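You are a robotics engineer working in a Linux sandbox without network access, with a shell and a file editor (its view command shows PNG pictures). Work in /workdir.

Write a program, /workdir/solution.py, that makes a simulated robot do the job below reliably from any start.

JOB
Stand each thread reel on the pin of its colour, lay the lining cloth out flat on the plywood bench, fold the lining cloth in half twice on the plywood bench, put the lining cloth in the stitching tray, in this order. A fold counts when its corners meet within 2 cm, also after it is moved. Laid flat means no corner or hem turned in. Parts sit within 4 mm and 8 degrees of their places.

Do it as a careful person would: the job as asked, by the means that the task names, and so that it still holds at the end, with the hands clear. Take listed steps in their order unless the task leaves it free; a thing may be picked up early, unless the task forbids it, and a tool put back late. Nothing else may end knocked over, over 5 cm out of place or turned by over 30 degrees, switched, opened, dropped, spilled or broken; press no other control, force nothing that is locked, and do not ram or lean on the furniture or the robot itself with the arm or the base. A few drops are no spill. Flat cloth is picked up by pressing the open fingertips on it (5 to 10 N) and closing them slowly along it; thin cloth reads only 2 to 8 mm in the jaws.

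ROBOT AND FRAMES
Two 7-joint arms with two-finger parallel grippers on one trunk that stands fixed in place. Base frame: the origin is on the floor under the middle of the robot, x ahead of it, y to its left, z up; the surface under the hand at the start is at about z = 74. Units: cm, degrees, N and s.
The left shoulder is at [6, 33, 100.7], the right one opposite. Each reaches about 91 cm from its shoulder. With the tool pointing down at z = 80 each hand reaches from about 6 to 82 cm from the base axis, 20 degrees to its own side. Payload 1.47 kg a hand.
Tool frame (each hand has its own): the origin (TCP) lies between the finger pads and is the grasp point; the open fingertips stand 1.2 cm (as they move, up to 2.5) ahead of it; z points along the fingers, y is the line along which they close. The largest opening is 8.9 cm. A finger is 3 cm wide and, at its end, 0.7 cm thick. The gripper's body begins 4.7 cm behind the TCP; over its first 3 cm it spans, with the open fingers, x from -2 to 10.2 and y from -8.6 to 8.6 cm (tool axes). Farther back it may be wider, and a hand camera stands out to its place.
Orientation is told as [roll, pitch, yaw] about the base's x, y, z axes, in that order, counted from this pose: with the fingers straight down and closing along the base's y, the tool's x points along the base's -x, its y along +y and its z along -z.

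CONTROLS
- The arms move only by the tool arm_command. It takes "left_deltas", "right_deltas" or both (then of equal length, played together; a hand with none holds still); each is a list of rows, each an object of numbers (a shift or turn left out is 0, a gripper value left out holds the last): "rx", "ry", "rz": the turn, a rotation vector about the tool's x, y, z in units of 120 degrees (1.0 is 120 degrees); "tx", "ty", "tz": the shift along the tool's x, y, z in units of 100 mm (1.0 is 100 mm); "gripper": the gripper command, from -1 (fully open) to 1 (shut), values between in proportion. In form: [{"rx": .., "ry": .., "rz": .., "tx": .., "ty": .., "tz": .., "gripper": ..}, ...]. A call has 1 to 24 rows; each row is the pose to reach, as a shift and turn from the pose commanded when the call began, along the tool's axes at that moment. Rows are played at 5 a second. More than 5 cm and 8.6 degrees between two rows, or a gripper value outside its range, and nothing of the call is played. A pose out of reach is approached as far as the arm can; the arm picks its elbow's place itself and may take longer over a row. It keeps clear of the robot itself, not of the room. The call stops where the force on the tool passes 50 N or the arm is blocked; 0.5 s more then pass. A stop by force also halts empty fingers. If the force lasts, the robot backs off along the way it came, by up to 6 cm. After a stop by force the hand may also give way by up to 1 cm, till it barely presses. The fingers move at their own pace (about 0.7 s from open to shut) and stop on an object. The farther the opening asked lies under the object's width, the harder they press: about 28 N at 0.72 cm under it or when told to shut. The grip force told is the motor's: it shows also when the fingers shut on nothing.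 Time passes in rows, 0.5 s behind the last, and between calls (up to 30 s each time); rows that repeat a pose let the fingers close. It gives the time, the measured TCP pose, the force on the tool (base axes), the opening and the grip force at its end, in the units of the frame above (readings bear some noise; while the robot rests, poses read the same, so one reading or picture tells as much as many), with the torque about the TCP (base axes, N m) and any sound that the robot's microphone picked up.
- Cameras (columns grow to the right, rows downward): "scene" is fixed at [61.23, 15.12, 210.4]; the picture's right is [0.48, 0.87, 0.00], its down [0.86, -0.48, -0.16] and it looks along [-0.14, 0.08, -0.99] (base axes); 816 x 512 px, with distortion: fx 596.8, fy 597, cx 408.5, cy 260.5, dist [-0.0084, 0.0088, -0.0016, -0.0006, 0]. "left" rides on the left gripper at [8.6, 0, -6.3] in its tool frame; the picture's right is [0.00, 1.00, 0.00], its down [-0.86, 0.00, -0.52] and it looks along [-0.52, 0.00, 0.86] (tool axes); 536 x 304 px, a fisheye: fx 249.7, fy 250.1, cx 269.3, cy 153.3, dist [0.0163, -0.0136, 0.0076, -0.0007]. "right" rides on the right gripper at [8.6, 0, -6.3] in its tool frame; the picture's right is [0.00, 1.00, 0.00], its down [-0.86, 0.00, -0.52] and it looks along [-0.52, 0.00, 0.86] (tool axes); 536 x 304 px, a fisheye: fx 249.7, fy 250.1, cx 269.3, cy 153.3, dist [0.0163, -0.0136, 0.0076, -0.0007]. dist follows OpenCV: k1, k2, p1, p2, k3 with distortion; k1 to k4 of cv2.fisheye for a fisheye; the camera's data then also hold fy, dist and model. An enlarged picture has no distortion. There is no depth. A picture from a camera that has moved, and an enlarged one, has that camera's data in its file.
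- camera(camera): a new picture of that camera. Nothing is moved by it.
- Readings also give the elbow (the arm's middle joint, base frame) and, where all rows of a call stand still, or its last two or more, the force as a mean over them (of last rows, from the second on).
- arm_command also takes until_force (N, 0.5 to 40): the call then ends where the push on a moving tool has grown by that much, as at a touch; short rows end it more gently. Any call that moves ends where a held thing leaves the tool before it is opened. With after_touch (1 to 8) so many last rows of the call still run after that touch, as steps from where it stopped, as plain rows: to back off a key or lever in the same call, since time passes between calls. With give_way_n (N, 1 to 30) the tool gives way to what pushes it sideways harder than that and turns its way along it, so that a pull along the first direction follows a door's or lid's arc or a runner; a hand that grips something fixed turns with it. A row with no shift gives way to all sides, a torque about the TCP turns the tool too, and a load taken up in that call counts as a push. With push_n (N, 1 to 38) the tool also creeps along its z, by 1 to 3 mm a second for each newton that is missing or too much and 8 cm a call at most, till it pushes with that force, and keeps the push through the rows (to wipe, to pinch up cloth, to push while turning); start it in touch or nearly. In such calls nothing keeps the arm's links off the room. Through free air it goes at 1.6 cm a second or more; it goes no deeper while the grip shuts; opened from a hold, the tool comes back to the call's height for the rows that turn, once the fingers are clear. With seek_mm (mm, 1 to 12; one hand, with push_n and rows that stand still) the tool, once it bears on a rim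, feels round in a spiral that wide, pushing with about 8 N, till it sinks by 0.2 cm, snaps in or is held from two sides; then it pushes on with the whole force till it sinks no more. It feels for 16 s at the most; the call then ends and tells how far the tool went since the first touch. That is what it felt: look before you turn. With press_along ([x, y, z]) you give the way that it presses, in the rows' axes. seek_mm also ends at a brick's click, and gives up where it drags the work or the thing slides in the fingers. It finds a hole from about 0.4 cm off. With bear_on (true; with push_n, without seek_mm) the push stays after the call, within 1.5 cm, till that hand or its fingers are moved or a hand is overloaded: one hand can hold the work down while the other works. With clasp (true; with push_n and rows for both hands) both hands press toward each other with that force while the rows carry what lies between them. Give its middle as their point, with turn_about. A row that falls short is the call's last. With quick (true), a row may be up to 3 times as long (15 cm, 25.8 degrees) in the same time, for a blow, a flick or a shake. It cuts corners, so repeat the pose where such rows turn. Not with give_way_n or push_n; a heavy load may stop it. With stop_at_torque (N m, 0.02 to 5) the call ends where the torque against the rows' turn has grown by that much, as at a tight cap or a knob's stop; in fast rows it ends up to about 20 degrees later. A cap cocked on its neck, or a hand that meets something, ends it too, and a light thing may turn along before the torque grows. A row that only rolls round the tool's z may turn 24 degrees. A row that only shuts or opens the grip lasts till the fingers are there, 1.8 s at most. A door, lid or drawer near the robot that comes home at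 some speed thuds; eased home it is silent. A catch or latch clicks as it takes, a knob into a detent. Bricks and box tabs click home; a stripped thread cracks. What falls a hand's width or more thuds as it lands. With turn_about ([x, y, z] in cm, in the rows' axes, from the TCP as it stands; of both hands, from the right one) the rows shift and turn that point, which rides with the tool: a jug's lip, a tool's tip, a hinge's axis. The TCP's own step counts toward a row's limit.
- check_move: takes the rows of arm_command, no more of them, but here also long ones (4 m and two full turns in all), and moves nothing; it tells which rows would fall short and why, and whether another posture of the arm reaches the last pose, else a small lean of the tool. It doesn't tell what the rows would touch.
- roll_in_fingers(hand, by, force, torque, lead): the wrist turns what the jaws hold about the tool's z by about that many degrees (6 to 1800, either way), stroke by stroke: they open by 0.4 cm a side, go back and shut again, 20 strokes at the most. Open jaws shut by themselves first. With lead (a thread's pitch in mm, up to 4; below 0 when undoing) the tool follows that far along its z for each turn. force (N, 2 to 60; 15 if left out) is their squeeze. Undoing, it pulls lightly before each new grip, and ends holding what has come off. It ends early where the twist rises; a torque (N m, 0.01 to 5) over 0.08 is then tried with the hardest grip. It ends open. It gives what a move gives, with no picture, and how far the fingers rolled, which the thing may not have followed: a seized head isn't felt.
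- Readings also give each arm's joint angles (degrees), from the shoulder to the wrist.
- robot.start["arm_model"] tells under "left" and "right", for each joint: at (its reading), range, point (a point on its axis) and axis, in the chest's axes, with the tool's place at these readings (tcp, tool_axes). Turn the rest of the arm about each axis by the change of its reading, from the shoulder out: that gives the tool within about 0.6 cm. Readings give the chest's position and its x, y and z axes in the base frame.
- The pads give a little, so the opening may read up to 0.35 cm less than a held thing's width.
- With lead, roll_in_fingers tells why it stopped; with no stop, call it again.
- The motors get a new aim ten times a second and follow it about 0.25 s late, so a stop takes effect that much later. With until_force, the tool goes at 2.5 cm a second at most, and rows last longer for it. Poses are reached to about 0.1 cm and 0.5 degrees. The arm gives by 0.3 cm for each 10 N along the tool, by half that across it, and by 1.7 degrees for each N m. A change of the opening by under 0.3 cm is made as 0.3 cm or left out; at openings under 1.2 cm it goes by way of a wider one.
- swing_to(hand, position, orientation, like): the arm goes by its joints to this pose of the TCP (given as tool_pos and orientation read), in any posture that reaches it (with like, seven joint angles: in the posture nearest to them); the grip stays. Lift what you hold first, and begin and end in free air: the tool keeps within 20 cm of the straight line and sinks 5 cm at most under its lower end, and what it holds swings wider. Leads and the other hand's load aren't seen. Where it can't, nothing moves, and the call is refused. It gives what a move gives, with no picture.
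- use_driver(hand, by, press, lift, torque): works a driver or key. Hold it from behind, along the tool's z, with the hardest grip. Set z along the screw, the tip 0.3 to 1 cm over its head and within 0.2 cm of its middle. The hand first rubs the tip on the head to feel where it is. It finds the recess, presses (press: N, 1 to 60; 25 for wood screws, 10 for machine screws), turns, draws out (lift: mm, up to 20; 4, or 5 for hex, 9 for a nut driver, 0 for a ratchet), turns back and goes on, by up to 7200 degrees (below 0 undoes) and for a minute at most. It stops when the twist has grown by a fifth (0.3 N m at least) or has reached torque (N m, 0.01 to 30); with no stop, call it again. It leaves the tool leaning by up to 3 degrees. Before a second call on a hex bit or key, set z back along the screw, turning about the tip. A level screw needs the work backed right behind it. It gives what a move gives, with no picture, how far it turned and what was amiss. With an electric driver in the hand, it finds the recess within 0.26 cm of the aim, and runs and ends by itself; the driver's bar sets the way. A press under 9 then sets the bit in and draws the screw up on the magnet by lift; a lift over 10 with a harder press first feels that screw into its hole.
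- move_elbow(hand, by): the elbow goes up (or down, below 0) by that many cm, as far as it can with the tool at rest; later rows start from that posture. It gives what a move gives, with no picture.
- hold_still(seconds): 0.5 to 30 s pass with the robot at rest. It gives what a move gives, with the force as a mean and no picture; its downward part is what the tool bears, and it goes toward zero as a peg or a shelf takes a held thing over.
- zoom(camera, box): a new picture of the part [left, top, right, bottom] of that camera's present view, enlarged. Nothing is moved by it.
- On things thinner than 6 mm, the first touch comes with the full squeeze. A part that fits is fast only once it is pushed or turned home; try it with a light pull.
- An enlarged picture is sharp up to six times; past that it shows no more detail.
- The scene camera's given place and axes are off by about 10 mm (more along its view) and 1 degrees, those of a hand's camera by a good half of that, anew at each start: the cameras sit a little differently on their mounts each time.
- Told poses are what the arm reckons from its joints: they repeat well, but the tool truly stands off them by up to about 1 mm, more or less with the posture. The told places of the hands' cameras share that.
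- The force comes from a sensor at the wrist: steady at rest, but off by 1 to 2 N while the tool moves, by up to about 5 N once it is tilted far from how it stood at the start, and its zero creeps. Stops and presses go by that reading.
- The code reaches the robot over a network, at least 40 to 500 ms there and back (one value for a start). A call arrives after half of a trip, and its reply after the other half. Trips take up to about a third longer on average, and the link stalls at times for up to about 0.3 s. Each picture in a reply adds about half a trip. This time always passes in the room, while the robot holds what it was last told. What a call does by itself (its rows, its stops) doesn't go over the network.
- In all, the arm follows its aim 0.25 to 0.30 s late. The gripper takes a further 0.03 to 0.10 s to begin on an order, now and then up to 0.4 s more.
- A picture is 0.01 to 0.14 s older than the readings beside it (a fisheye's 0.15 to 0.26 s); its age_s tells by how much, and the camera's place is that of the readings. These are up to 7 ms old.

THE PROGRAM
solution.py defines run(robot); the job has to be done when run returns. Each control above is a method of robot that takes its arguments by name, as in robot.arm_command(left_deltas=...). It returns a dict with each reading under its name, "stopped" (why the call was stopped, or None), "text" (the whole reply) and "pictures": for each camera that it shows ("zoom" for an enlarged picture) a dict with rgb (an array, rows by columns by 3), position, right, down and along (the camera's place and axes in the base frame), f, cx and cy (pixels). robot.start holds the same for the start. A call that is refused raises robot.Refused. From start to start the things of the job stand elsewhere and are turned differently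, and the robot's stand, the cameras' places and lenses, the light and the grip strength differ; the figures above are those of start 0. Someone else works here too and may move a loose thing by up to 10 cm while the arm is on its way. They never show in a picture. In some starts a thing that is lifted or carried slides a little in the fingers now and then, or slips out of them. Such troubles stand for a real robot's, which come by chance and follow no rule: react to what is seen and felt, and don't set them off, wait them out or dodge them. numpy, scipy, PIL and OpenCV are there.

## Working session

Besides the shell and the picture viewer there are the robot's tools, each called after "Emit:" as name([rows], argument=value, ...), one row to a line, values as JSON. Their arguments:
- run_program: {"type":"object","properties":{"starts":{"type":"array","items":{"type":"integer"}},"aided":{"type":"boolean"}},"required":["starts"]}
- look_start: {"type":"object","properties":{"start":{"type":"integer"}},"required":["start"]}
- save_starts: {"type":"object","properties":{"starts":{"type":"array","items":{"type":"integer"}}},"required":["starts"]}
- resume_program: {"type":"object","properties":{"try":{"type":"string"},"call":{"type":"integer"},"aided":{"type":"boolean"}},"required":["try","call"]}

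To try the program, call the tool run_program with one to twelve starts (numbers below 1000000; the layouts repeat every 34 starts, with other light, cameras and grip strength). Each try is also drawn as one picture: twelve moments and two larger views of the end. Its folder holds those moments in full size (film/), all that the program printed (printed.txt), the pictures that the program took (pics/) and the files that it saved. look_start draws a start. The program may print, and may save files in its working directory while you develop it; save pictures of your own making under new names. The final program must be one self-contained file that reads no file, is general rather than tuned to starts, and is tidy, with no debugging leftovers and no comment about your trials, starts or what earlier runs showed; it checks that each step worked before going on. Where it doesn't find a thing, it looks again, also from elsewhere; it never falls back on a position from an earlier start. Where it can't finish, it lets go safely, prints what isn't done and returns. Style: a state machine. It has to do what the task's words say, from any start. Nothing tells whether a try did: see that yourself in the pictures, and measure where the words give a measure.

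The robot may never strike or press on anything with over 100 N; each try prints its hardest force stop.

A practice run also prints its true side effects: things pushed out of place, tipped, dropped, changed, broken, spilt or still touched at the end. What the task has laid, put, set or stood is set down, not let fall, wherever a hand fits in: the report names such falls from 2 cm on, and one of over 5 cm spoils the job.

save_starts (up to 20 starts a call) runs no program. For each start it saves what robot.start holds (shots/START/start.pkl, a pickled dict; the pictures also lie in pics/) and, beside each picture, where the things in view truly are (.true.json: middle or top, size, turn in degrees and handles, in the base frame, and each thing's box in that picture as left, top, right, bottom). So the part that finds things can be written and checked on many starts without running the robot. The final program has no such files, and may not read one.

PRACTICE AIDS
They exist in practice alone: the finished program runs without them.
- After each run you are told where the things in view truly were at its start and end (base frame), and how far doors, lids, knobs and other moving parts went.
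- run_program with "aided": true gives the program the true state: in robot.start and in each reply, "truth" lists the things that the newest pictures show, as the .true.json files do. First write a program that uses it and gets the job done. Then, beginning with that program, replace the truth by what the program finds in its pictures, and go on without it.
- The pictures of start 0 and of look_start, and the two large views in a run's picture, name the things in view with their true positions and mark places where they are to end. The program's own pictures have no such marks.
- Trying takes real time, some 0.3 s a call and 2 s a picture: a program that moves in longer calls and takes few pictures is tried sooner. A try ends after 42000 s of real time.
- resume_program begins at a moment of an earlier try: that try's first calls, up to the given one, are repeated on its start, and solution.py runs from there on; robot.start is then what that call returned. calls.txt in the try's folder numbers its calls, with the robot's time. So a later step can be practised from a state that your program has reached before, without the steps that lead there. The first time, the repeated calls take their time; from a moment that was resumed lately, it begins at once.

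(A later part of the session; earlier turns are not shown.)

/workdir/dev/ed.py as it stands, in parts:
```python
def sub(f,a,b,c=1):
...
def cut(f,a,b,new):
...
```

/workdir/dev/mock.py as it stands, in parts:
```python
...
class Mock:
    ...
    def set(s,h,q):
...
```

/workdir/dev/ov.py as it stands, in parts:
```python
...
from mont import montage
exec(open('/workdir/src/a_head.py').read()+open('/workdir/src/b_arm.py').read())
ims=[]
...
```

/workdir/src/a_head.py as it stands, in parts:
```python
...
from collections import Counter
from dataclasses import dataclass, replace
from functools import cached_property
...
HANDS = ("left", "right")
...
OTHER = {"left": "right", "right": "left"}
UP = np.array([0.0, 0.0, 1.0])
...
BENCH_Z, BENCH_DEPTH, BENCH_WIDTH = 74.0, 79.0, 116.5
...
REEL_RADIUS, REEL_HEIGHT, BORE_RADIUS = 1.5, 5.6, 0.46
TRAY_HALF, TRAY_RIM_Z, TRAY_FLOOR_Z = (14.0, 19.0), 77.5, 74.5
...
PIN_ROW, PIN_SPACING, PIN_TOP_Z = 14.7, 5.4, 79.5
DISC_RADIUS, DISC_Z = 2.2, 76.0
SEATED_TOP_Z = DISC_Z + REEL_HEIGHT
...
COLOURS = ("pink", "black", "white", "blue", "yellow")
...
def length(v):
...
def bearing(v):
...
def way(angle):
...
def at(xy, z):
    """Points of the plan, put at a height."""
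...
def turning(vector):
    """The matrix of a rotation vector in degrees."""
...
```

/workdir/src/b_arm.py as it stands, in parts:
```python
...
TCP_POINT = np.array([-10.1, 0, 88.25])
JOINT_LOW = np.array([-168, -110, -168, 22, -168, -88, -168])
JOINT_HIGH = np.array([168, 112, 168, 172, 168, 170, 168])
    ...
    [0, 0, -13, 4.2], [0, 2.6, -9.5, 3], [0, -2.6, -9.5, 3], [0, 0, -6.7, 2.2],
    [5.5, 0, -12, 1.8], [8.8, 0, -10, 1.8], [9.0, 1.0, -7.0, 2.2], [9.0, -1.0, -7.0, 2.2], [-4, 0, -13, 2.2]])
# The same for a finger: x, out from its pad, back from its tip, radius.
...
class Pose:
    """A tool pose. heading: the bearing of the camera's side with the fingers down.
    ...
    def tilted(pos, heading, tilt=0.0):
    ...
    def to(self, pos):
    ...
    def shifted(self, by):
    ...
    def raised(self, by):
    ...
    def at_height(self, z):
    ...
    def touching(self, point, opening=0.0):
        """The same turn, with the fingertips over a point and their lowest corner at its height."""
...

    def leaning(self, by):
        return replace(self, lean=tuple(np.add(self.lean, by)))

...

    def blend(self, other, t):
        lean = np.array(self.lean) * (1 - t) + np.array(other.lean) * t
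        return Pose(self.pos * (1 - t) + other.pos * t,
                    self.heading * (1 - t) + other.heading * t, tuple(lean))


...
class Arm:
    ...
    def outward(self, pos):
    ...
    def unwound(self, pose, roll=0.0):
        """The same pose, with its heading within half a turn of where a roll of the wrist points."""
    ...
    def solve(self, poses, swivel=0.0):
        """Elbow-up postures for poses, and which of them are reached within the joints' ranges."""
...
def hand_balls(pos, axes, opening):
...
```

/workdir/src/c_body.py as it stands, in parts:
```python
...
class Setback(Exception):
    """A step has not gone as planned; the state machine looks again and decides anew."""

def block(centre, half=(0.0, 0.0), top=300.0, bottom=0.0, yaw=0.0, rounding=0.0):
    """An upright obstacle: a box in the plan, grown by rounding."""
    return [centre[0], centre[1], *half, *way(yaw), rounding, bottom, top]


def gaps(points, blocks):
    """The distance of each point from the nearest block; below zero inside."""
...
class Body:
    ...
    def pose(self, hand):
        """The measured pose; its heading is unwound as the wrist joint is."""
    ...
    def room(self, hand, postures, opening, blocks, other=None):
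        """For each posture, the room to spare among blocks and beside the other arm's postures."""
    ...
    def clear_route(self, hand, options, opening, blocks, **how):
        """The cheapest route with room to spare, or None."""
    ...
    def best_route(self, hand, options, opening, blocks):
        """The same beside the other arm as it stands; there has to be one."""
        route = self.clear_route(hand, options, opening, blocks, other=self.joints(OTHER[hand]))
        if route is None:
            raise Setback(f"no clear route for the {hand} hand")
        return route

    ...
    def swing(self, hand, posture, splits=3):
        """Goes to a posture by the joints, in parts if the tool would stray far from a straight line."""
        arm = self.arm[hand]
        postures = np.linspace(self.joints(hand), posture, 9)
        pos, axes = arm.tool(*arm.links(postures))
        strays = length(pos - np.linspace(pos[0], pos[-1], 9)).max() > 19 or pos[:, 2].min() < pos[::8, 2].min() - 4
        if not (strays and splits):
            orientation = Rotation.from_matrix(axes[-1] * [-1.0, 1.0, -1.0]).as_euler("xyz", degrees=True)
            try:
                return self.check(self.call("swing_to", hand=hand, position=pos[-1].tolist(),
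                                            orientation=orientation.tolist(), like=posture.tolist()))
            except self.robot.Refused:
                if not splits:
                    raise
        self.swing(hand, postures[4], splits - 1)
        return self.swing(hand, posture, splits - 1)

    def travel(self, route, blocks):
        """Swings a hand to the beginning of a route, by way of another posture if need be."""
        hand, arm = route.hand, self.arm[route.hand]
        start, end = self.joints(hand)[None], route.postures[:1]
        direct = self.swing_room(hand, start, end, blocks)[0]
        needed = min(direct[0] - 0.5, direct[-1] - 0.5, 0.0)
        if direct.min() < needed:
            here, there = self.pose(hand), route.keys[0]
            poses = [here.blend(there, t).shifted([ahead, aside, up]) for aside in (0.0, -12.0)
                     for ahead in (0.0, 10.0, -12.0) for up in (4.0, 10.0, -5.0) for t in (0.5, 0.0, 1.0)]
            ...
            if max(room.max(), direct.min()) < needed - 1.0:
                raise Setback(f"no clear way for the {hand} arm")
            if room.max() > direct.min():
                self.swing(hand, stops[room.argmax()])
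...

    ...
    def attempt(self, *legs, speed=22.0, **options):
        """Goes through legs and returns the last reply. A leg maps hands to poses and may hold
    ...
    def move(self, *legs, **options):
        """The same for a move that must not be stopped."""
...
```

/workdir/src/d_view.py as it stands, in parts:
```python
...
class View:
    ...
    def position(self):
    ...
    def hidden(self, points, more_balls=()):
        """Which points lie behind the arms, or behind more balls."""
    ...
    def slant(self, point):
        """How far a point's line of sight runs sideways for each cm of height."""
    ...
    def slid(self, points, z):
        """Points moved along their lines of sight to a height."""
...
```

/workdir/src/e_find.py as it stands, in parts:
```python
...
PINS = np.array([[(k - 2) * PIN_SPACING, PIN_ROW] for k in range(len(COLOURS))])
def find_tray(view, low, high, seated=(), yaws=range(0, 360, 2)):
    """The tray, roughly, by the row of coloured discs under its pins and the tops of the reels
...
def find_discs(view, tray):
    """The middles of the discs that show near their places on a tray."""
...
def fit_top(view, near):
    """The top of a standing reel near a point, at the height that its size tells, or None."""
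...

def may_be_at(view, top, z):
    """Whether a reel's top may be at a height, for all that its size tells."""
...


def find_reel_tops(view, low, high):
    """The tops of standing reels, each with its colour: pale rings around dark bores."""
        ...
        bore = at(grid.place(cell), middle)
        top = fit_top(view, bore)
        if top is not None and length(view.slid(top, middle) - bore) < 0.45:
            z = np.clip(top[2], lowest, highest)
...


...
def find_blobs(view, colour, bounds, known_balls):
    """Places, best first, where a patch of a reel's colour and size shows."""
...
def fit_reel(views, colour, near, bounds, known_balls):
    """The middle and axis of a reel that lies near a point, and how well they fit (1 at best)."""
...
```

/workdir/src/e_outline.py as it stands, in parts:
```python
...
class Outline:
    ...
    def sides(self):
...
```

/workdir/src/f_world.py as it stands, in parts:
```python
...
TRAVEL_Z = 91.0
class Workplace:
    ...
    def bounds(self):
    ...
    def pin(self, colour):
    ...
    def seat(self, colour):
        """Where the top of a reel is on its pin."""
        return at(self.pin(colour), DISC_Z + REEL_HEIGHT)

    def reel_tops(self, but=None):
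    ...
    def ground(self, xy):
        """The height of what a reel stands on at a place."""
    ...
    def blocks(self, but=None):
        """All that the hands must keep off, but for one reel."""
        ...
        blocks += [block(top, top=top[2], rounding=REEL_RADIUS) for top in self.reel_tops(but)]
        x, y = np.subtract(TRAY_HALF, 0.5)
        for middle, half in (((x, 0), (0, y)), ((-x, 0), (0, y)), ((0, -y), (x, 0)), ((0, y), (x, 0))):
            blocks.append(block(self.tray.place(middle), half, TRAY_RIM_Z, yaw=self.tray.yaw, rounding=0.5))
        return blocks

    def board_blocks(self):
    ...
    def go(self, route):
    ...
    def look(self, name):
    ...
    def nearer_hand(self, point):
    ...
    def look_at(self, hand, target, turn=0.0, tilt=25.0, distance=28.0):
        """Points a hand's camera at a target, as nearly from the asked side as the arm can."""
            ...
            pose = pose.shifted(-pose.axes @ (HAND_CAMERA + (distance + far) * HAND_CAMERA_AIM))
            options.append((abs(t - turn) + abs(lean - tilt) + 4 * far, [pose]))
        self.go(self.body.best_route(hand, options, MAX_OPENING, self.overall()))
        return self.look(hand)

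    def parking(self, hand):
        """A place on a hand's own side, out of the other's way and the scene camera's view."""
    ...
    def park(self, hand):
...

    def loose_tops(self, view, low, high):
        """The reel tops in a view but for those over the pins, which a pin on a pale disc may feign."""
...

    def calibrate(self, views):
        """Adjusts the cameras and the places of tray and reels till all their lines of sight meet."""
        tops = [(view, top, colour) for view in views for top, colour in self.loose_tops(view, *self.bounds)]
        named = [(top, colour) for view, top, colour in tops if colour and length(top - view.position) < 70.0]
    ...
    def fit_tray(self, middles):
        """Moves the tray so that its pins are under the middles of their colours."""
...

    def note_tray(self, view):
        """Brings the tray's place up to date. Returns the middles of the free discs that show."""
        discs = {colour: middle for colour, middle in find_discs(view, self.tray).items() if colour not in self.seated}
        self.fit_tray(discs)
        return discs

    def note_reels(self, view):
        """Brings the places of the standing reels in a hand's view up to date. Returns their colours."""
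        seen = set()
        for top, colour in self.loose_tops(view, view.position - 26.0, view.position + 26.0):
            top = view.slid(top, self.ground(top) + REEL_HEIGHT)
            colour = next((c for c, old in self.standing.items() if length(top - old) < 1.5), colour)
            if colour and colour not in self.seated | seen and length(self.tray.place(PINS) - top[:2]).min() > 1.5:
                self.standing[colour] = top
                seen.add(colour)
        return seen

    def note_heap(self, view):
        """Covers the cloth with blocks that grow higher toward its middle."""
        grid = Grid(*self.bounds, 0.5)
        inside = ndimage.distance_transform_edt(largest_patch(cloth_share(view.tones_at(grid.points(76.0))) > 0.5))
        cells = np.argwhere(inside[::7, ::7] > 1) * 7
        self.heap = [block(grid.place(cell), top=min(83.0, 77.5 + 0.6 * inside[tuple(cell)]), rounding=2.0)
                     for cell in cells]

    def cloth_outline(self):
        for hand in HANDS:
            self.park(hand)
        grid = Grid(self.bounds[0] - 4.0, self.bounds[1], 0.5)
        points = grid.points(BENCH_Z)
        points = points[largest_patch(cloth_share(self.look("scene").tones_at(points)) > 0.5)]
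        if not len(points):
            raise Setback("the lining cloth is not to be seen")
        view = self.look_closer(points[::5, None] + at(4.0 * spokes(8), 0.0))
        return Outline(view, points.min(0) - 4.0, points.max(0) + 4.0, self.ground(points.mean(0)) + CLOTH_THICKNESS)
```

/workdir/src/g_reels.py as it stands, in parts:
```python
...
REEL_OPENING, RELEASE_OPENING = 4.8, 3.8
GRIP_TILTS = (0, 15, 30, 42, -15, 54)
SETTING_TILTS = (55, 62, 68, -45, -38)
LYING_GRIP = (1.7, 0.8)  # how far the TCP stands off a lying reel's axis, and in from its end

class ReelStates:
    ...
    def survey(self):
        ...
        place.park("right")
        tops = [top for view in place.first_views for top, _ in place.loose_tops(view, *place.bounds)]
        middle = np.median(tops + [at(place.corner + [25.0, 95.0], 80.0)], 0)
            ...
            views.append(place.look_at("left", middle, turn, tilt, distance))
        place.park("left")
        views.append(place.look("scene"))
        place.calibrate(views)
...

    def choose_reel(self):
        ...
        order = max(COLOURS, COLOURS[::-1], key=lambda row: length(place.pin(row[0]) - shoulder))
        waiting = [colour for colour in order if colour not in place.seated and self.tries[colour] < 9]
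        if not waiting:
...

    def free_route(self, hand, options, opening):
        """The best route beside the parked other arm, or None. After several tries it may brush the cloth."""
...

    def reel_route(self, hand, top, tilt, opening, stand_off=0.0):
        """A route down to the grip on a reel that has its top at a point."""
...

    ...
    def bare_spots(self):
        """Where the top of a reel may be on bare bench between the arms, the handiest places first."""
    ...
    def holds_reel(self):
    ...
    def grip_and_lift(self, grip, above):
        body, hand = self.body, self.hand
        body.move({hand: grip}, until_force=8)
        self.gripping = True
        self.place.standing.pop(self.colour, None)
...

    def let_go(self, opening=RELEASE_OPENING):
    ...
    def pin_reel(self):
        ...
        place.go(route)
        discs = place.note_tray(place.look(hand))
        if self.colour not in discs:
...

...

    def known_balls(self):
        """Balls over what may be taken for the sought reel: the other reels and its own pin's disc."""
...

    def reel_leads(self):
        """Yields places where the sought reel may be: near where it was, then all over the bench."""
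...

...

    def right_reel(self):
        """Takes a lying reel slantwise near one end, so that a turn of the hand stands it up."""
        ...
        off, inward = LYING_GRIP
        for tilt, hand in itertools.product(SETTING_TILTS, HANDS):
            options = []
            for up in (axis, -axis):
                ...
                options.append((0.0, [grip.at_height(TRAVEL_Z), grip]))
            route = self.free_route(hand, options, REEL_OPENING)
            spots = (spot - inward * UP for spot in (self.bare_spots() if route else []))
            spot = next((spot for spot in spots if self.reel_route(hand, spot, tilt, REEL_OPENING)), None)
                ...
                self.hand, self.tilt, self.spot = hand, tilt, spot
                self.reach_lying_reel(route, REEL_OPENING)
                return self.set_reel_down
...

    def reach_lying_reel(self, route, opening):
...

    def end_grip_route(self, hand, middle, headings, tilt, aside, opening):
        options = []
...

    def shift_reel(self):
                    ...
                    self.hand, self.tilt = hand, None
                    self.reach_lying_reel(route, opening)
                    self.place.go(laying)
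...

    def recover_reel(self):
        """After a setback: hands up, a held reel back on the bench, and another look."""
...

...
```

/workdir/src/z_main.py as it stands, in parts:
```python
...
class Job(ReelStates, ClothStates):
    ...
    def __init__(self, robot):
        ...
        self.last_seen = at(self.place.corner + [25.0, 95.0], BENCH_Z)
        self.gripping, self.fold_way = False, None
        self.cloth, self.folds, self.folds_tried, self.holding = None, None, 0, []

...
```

View /workdir/tmp/fp.png

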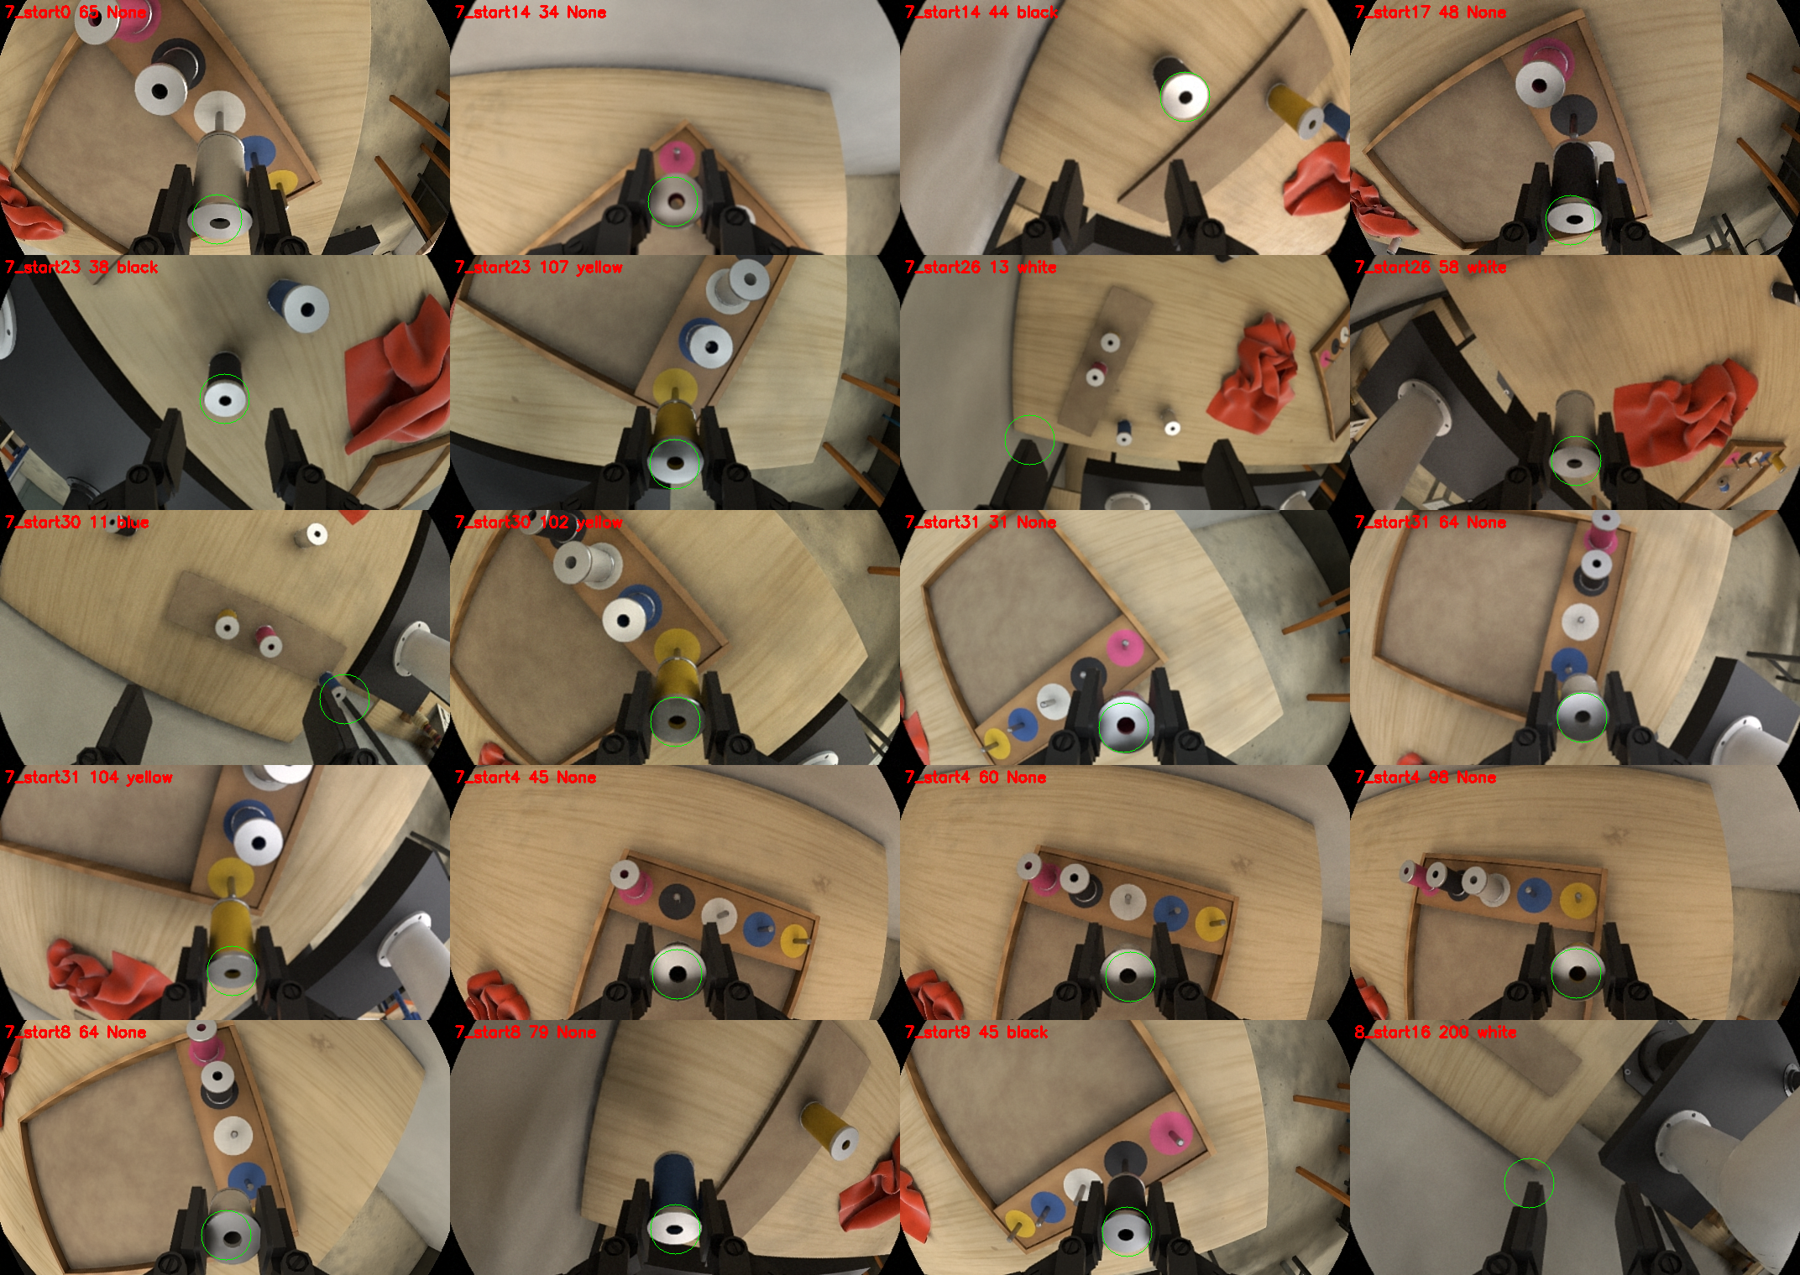

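```bash
cd /workdir/dev; cat > e2.py <<'EOF'
from ed import *
sub('src/e_find.py','''        top = fit_top(view, bore)
''','''        top = None if view.hidden(bore) else fit_top(view, bore)
''')
cut('src/e_find.py','def may_be_at(','def find_reel_tops(','''def find_seated(view, tray):
    """The tops of the reels that show upright on the pins of a tray. From straight above,
    the white disc with its pin can't be told from a reel."""
    tops = {}
    for colour, seat in zip(COLOURS, at(tray.place(PINS), SEATED_TOP_Z)):
        top = fit_top(view, seat) if colour != "white" or view.slant(seat) > 0.25 else None
        if top is not None and length(top - seat) < 0.8 + 0.08 * length(view.position - seat):
            if length(view.slid(top, SEATED_TOP_Z) - seat) < 0.7:
                tops[colour] = view.slid(top, SEATED_TOP_Z)
    return tops


''')
# body
sub('src/c_body.py','''def block(centre''','''class NoWay(Setback):
    """An arm can't get where it should; it has touched nothing."""


def block(centre''')
sub('src/c_body.py','raise Setback(f"no clear route for the {hand} hand")','raise NoWay(f"no clear route for the {hand} hand")')
sub('src/c_body.py','raise Setback(f"no clear way for the {hand} arm")','raise NoWay(f"no clear way for the {hand} arm")')
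sub('src/c_body.py','''            except self.robot.Refused:
                if not splits:
                    raise
''','''            except self.robot.Refused as refusal:
                if not splits:
                    raise NoWay(str(refusal)) from refusal
''')
sub('src/b_arm.py','JOINT_LOW = np.array([-168, -110,','JOINT_LOW = np.array([-168, -62,')
sub('src/b_arm.py','[-4, 0, -13, 2.2]])','[-4, 0, -13, 3.2]])')
# world
sub('src/f_world.py','return at(self.pin(colour), DISC_Z + REEL_HEIGHT)','return at(self.pin(colour), SEATED_TOP_Z)')
sub('src/f_world.py','''        x, y = np.subtract(TRAY_HALF, 0.5)
''','''        blocks += [block(pin, top=PIN_TOP_Z, rounding=0.3) for pin in self.tray.place(PINS)] + self.board_blocks()
        x, y = np.subtract(TRAY_HALF, 0.5)
''')
sub('src/f_world.py','''            blocks.append(block(self.tray.place(middle), half, TRAY_RIM_Z, yaw=self.tray.yaw, rounding=0.5))
        return blocks
''','''            blocks.append(block(self.tray.place(middle), half, TRAY_RIM_Z, yaw=self.tray.yaw, rounding=0.5))
        return blocks + [block(self.pin("white"), (x, 3.4), DISC_Z, yaw=self.tray.yaw)]
''')
sub('src/f_world.py','''            options.append((abs(t - turn) + abs(lean - tilt) + 4 * far, [pose]))
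''','''            behind = max(0.0, self.corner[0] - pose.pos[0])
            options.append((abs(t - turn) + abs(lean - tilt) + 4 * far + 10 * behind, [pose]))
''')
cut('src/f_world.py','    def loose_tops(','    def calibrate(','''    def loose_tops(self, view, reach=200.0):
        """The reel tops over the bench in a view but for those at the pins, which a pin on a pale disc may feign."""
        low, high = np.clip(view.position[:2] + [[-reach], [reach]], *self.bounds)
        pins = self.tray.place(PINS)
        return [(top, colour) for top, colour in find_reel_tops(view, low - 1.0, high + 1.0)
                if length(pins - view.slid(top, DISC_Z)[:2]).min() > DISC_RADIUS
                and length(pins - view.slid(top, SEATED_TOP_Z)[:2]).min() > REEL_RADIUS]

''')
sub('src/f_world.py','self.loose_tops(view, *self.bounds)','self.loose_tops(view)')
cut('src/f_world.py','    def note_tray(','    def note_heap(','''    def note_tray(self, view):
        """Brings the tray's place up to date. Returns the free discs and the seated tops that show."""
        def marks(tray):
            tops = find_seated(view, tray)
            discs = {c: middle for c, middle in find_discs(view, tray).items() if c not in self.seated | set(tops)}
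            return len(discs) + len(tops), tray, discs, tops

        found = marks(self.tray)
        if found[0] < 3:
            middle = self.pin("white")
            rough = find_tray(view, middle - 28.0, middle + 28.0, self.seated, self.tray.yaw + np.arange(-60, 61, 2))
            found = max(found, marks(rough or self.tray), key=lambda option: option[0])
        _, self.tray, discs, tops = found
        self.fit_tray({**discs, **tops})
        return discs, tops

    def note_reels(self, view):
        """Brings the places of the standing reels in a hand's view up to date. Returns their colours."""
        seen = set()
        for top, colour in self.loose_tops(view, 26.0):
            z = self.ground(top) + REEL_HEIGHT
            if gaps(at(top, BENCH_Z), self.heap) > 2.0 or top[2] < z + 0.7:
                top = view.slid(top, z)
            lost = set(COLOURS) - self.seated - set(self.standing)
            known = [c for c, old in self.standing.items() if length((top - old)[:2]) < 2.4]
            if known and colour not in lost:
                colour = known[0]
            elif len(lost) == 1 and not colour:
                colour, = lost
            if colour and colour not in self.seated | seen:
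                self.standing = {c: old for c, old in self.standing.items() if c not in known} | {colour: top}
                seen.add(colour)
        return seen

''')
# reels
sub('src/g_reels.py','place.loose_tops(view, *place.bounds)','place.loose_tops(view)')
cut('src/g_reels.py','    def free_route(','    def reel_route(','''    def reel_blocks(self):
        """What the hand keeps off around the present reel. After several tries it may brush the cloth."""
        place = self.place
        return [b for b in place.blocks(but=self.colour) if self.tries[self.colour] < 3 or b not in place.heap]

    def free_route(self, hand, options, opening):
        """The best route beside the parked other arm, or None. Grips that were stopped are not tried again."""
        options = [option for option in options if not any(map(option[1][-1].is_near, self.barred))]
        return self.body.clear_route(hand, options, opening, self.reel_blocks(),
                                     other=self.place.parking(OTHER[hand]).postures)

''')
sub('src/b_arm.py','''    def blend(self''','''    def is_near(self, other):
        return length(self.pos - other.pos) < 1.0 and np.abs(self.axes - other.axes).max() < 0.2

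    def blend(self''')
sub('src/g_reels.py','''        body.move({hand: grip}, until_force=8)
''','''        self.barred.append(grip)
        body.move({hand: grip, "wait": 0.2}, until_force=8)
        self.barred.pop()
''')
sub('src/z_main.py','self.gripping, self.fold_way = False, None','self.gripping, self.barred, self.fold_way = False, [], None')
cut('src/g_reels.py','        discs = place.note_tray(place.look(hand))','    def known_balls(','''        discs, _ = place.note_tray(place.look(hand))
        if not self.holds_reel():
            raise Setback(f"the {self.colour} reel has left the fingers")
        if self.colour not in discs:
            return self.find_pins
        seated = route.keys[-1].to(at(discs[self.colour], SEATED_TOP_Z))
        if length(seated.pos - route.keys[-1].pos) > 2.0:
            return self.pin_reel
        lowest = SEATED_TOP_Z - 0.7
        body.move({hand: seated.raised(7.5)}, {hand: seated.raised(5.8), "speed": 8.0})
        body.attempt({hand: seated.raised(5.0)}, {hand: seated.at_height(lowest)}, speed=2.0, until_force=3)
        if self.holds_reel() and body.pose(hand).pos[2] > lowest + 3.0:
            body.attempt({hand: body.pose(hand), "wait": 0.4}, push_n=5, seek_mm=5,
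                         press_along=(-UP @ seated.axes).tolist())
            body.attempt({hand: body.pose(hand).at_height(lowest)}, speed=2.0, until_force=3)
        if not self.holds_reel() or body.pose(hand).pos[2] > lowest + 3.0:
            raise Setback(f"the {self.colour} reel has not gone on its pin")
        place.fit_tray({self.colour: body.pose(hand).pos})
        self.let_go()
        if self.colour not in place.note_tray(place.look(hand))[1]:
            return self.find_reel
        place.seated.add(self.colour)
        return self.choose_reel

    def find_pins(self):
        """Looks for the pins from farther off, when they aren't where they were."""
        place = self.place
        self.tries["pins"] += 1
        view = place.look_at(self.hand, at(place.pin("white"), DISC_Z), 30 * (-1) ** self.tries["pins"], 12, 32)
        if not any(place.note_tray(view)):
            place.note_tray(place.look("scene"))
        if self.tries["pins"] % 3 == 0:
            raise Setback(f"the {self.colour} pin is not to be seen")
        return self.pin_reel

    def seen_seated(self, colours):
        """Those of some reels that show upright on their pins, from up to three sides."""
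        place, seen = self.place, set()
        place.park("left")
        for turn, tilt in ((0, 0), (50, 0), (-30, 55)):
            if set(colours) - seen:
                middle = np.mean([place.seat(colour) for colour in colours], 0)
                seen.update(place.note_tray(place.look_at("right", middle, turn, tilt, 24))[1])
        return seen & set(colours)

''')
cut('src/g_reels.py','    def reel_leads(','    def right_reel(','''    def views_of(self, target, *sides):
        """Yields the nearer hand's views of a target, from those sides that it can get to."""
        place = self.place
        hand = place.nearer_hand(target)
        place.park(OTHER[hand])
        for side in sides:
            with suppress(NoWay):
                yield place.look_at(hand, target, *side)

    def search_views(self):
        """Yields views in which the sought reel may show: near where it was, then all over the bench."""
        place = self.place
        near = np.clip(self.last_seen[:2], place.bounds[0] + 10.0, place.bounds[1] - 10.0)
        yield from self.views_of(at(near, BENCH_Z + 2.0), (0, 20, 32))
        for hand in HANDS:
            place.park(hand)
        view = place.look("scene")
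        place.note_heap(view)
        yield view
        for spot in itertools.product((20, 52), (25, 60, 95)):
            yield from self.views_of(at(place.corner + spot, BENCH_Z + 2.0), (0, 20, 32))

    def find_reel(self):
        """Looks for a reel that was moved or has slipped."""
        place = self.place
        place.standing.pop(self.colour, None)
        if length(self.last_seen[:2] - place.pin(self.colour)) < 3.0 and self.seen_seated([self.colour]):
            place.seated.add(self.colour)
            return self.choose_reel
        tried = []
        for view in self.search_views():
            tops = [top for top, _ in place.loose_tops(view)
                    if all(length(view.slid(top, known[2]) - known) > 2.0 for known in place.reel_tops(self.colour))]
            for lead in tops + find_blobs(view, self.colour, place.bounds, self.known_balls())[:2]:
                if len(tried) < 8 and all(length(lead[:2] - old[:2]) > 3.0 for old in tried):
                    tried.append(lead)
                    state = self.follow_lead(lead)
                    if state:
                        self.last_seen = lead
                        return state
        self.tries[self.colour] += 4
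        return self.choose_reel

    def follow_lead(self, lead):
        """Looks closely at a place. Returns the state for a reel that stands or lies there, or None."""
        place, views = self.place, []
        for view in self.views_of(at(lead, BENCH_Z + 3.0), (0, 0, 22), (-70, 5, 22), (70, 5, 22), (0, 55, 22)):
            if self.colour in place.note_reels(view):
                return self.choose_reel
            blobs = find_blobs(view, self.colour, place.bounds, self.known_balls())
            near = [spot for spot in blobs + [top for top, _ in place.loose_tops(view, 26.0)]
                    if length((spot - lead)[:2]) < 5.0]
            if not near and not views:
                return None
            views.append(view)
        if len(views) < 2:
            return None
        middle, axis, agreement = fit_reel(views, self.colour, at(lead, place.ground(lead) + 1.4), place.bounds,
                                           self.known_balls())
        self.lying = middle, axis
        return self.right_reel if agreement > 0.35 and abs(axis[2]) < 0.6 else None

''')
sub('src/g_reels.py','''        for tilt, hand in itertools.product(SETTING_TILTS, HANDS):
''','''        for opening, tilt, hand in itertools.product((5.6, 4.4), SETTING_TILTS, HANDS):
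''')
sub('src/g_reels.py','''            route = self.free_route(hand, options, REEL_OPENING)
            spots''','''            route = self.free_route(hand, options, opening)
            spots''')
sub('src/g_reels.py','self.reach_lying_reel(route, REEL_OPENING)','self.reach_lying_reel(route, opening)')
cut('src/g_reels.py','    def end_grip_route(','    def recover_reel(','''    def shifting_route(self, hand, size, opening):
        """A route down to a grip on the lying reel: by its ends or its sides, as the size says."""
        middle, axis = self.lying
        by_ends = size > 2 * REEL_RADIUS
        options = []
        for turn, tilt, ahead, aside, rise in itertools.product(
                (0, 180), GRIP_TILTS + (-30,), (0.0, 0.9, -0.9, 1.8, -1.8), (0.0, 0.35, -0.35),
                (-0.9, -0.3, 0.3) if by_ends else (-0.9, -0.3)):
            heading = bearing(axis) + 90 * by_ends + turn
            point = middle + at((ahead + 0.9 * way(tilt)[1]) * way(heading), rise)
            grip = self.body.arm[hand].unwound(Pose.tilted(point, heading, tilt).touching(point, size))
            beside = grip.shifted(aside * (opening - size) * way(heading + 90))
            options.append((abs(tilt) / 5 + 4 * abs(ahead) + 20 * abs(aside) + 10 * rise,
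                            [beside.at_height(TRAVEL_Z), beside], grip))
        poses = [option[1][-1] for option in options]
        balls, radii = hand_balls(np.array([p.pos for p in poses]), np.array([p.axes for p in poses]), opening)
        clear = (gaps(balls, self.reel_blocks()) > radii).all(1) & self.body.arm[hand].solve(poses)[1]
        return self.free_route(hand, list(itertools.compress(options, clear)), opening)

    def laying_route(self, hand, grip, opening):
        """A route that lays the reel, held with a grip, on bare bench and in line with the arm."""
        middle, axis = self.lying
        for spot in self.bare_spots():
            arm, options = self.body.arm[hand], []
            for turn in (0, 180, 20, 160, -20, 200, 40, 140, -40, 220):
                by = arm.outward(spot) + turn - bearing(axis)
                down = arm.unwound(grip.turned(by, middle).shifted(at(spot, BENCH_Z + 1.4) - middle))
                options.append((len(options), [down.at_height(TRAVEL_Z), down]))
            route = self.free_route(hand, options, opening)
            if route:
                return route
        return None

    def shift_reel(self):
        """Takes a reel that lies in a tight place as best it can and lays it where there is room."""
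        for (size, opening), hand in itertools.product(SHIFTING_GRIPS, HANDS):
            route = self.shifting_route(hand, size, opening)
            laying = route and self.laying_route(hand, route.note, opening)
            if laying:
                self.hand, self.tilt = hand, None
                self.reach_lying_reel(route, opening)
                self.place.go(laying)
                self.body.move({hand: laying.keys[-1].raised(2.5)}, speed=15.0)
                self.body.attempt({hand: laying.keys[-1].raised(-1.0)}, speed=2.0, until_force=3)
                self.let_go(opening)
                return self.choose_reel
        self.tries[self.colour] += 1
        raise Setback(f"no hand can take the lying {self.colour} reel")

''')
sub('src/g_reels.py','''LYING_GRIP =''','''SHIFTING_GRIPS = ((REEL_HEIGHT, 7.4), (2 * REEL_RADIUS, 4.8), (REEL_HEIGHT, 6.3), (2 * REEL_RADIUS, 3.6))
LYING_GRIP =''')
sub('src/b_arm.py','''    def leaning(self''','''    def turned(self, angle, about):
        """Turned about an upright line through a point."""
        turn = turning(angle * UP)
        return Pose(about + turn @ (self.pos - about), self.heading + angle, tuple(turn[:2, :2] @ self.lean))

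    def leaning(self''')
cut('src/g_reels.py','''        place.park("left")
        tops = {}''',None,'''        missing = place.seated - self.seen_seated(place.seated)
        place.seated -= missing
        for colour in missing:
            self.last_seen = place.seat(colour)
        return self.choose_reel if missing else self.begin_cloth
''')
sub('src/a_head.py','from dataclasses','from contextlib import suppress\nfrom dataclasses')
sub('src/g_reels.py','self.tries[colour] < 9]','self.tries[colour] < 14]')
EOF
python e2.py; python --version; cat mock.py; cat par.sh
```

```text
Python 3.13.15
from lib import *
ORD=['blue','white','pink','yellow','black']
class Mock:
    """kinematics only"""
    class Refused(Exception): pass
    def __init__(s,n):
        s.start,s.T=load(n); s.r={k:v for k,v in s.start.items() if k!='pictures'}; s.r['stopped']=None
        s.arm={h:Arm(h,s.start['chest position']) for h in HANDS}; s.swings=0
    def set(s,h,q):
        p,a=s.arm[h].tool(*s.arm[h].links(np.array([q]))); s.r[h+'_joint angles']=list(q); s.r[h+'_tool_pos']=p[0]
        s.r[h+'_orientation']=Rotation.from_matrix(a[0]*[-1,1,-1]).as_euler('xyz',degrees=True)
    def swing_to(s,hand,position,orientation,like): s.set(hand,like); s.swings+=1; return dict(s.r)
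    def camera(s,camera): return {'pictures':s.start['pictures']}
def true_job(n):
    m=Mock(n); j=Job(m); p=j.place; T=m.T
    t=thing(T,'stitching tray','centre')[0]; p.tray=Frame(np.array(t['centre'][:2]),t['yaw'])
    t=thing(T,'reel board')[0]; p.board=Frame(np.array(t['centre'][:2]),t['yaw']+90)
    p.standing={c:np.array(t['centre'])+[0,0,2.8] for c,t in zip(ORD,thing(T,'thread reel'))}
    return m,j,p
if __name__=='__main__':
  for n in map(int,sys.argv[1:]):
    m,j,p=true_job(n); o=f'{n}:'; t0=time.process_time()
    try:
        for a in ((60, 12, 24), (0, 40, 32), (0, 12, 21), (-60, 12, 24)): p.look_at('right',at(p.pin('white'),DISC_Z),*a)
        p.park('right')
        for a in ((-80, 12, 26), (0, 25, 36), (0, 0, 20), (60, 12, 24)): p.look_at('left',np.median(list(p.standing.values()),0),*a)
        o+=f' sw{m.swings}'
        p.corner=np.array(thing(m.T,'plywood bench')[0]['top'][:2])-[39.5,58.25];p.doubt=0;p.note_heap(p.first_views[0])
        while j.choose_reel()==j.plan_reel and m.swings<70:
            j.plan_reel();h=j.hand;o+=f" {j.colour[:3]}:{h[0]}{j.tilt}"+('' if j.spot is None else str(j.spot[:2].round().astype(int)))
            p.park(OTHER[h]);r=j.reel_route(h,p.standing[j.colour],j.tilt,REEL_OPENING);p.go(r)
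            r=j.pin_route(h,j.tilt) if j.spot is None else j.reel_route(h,j.spot,j.tilt,REEL_OPENING);p.go(r);p.standing[j.colour]=j.spot
            if j.spot is None:p.seated.add(j.colour);del p.standing[j.colour]
    except Exception as e:o+=' FAIL '+repr(e)
    print(o,f'sw{m.swings} cpu {time.process_time()-t0:.0f}',flush=True)
#!/bin/bash
# run a script over layouts 0..33 on two cores
cd /workdir/dev; export OMP_NUM_THREADS=1 OPENBLAS_NUM_THREADS=1
timeout 400 python $1 $(seq 0 16) > ../tmp/m1 2>&1 &
timeout 400 python $1 $(seq 17 33) > ../tmp/m2 2>&1; wait; cat ../tmp/m1 ../tmp/m2
```

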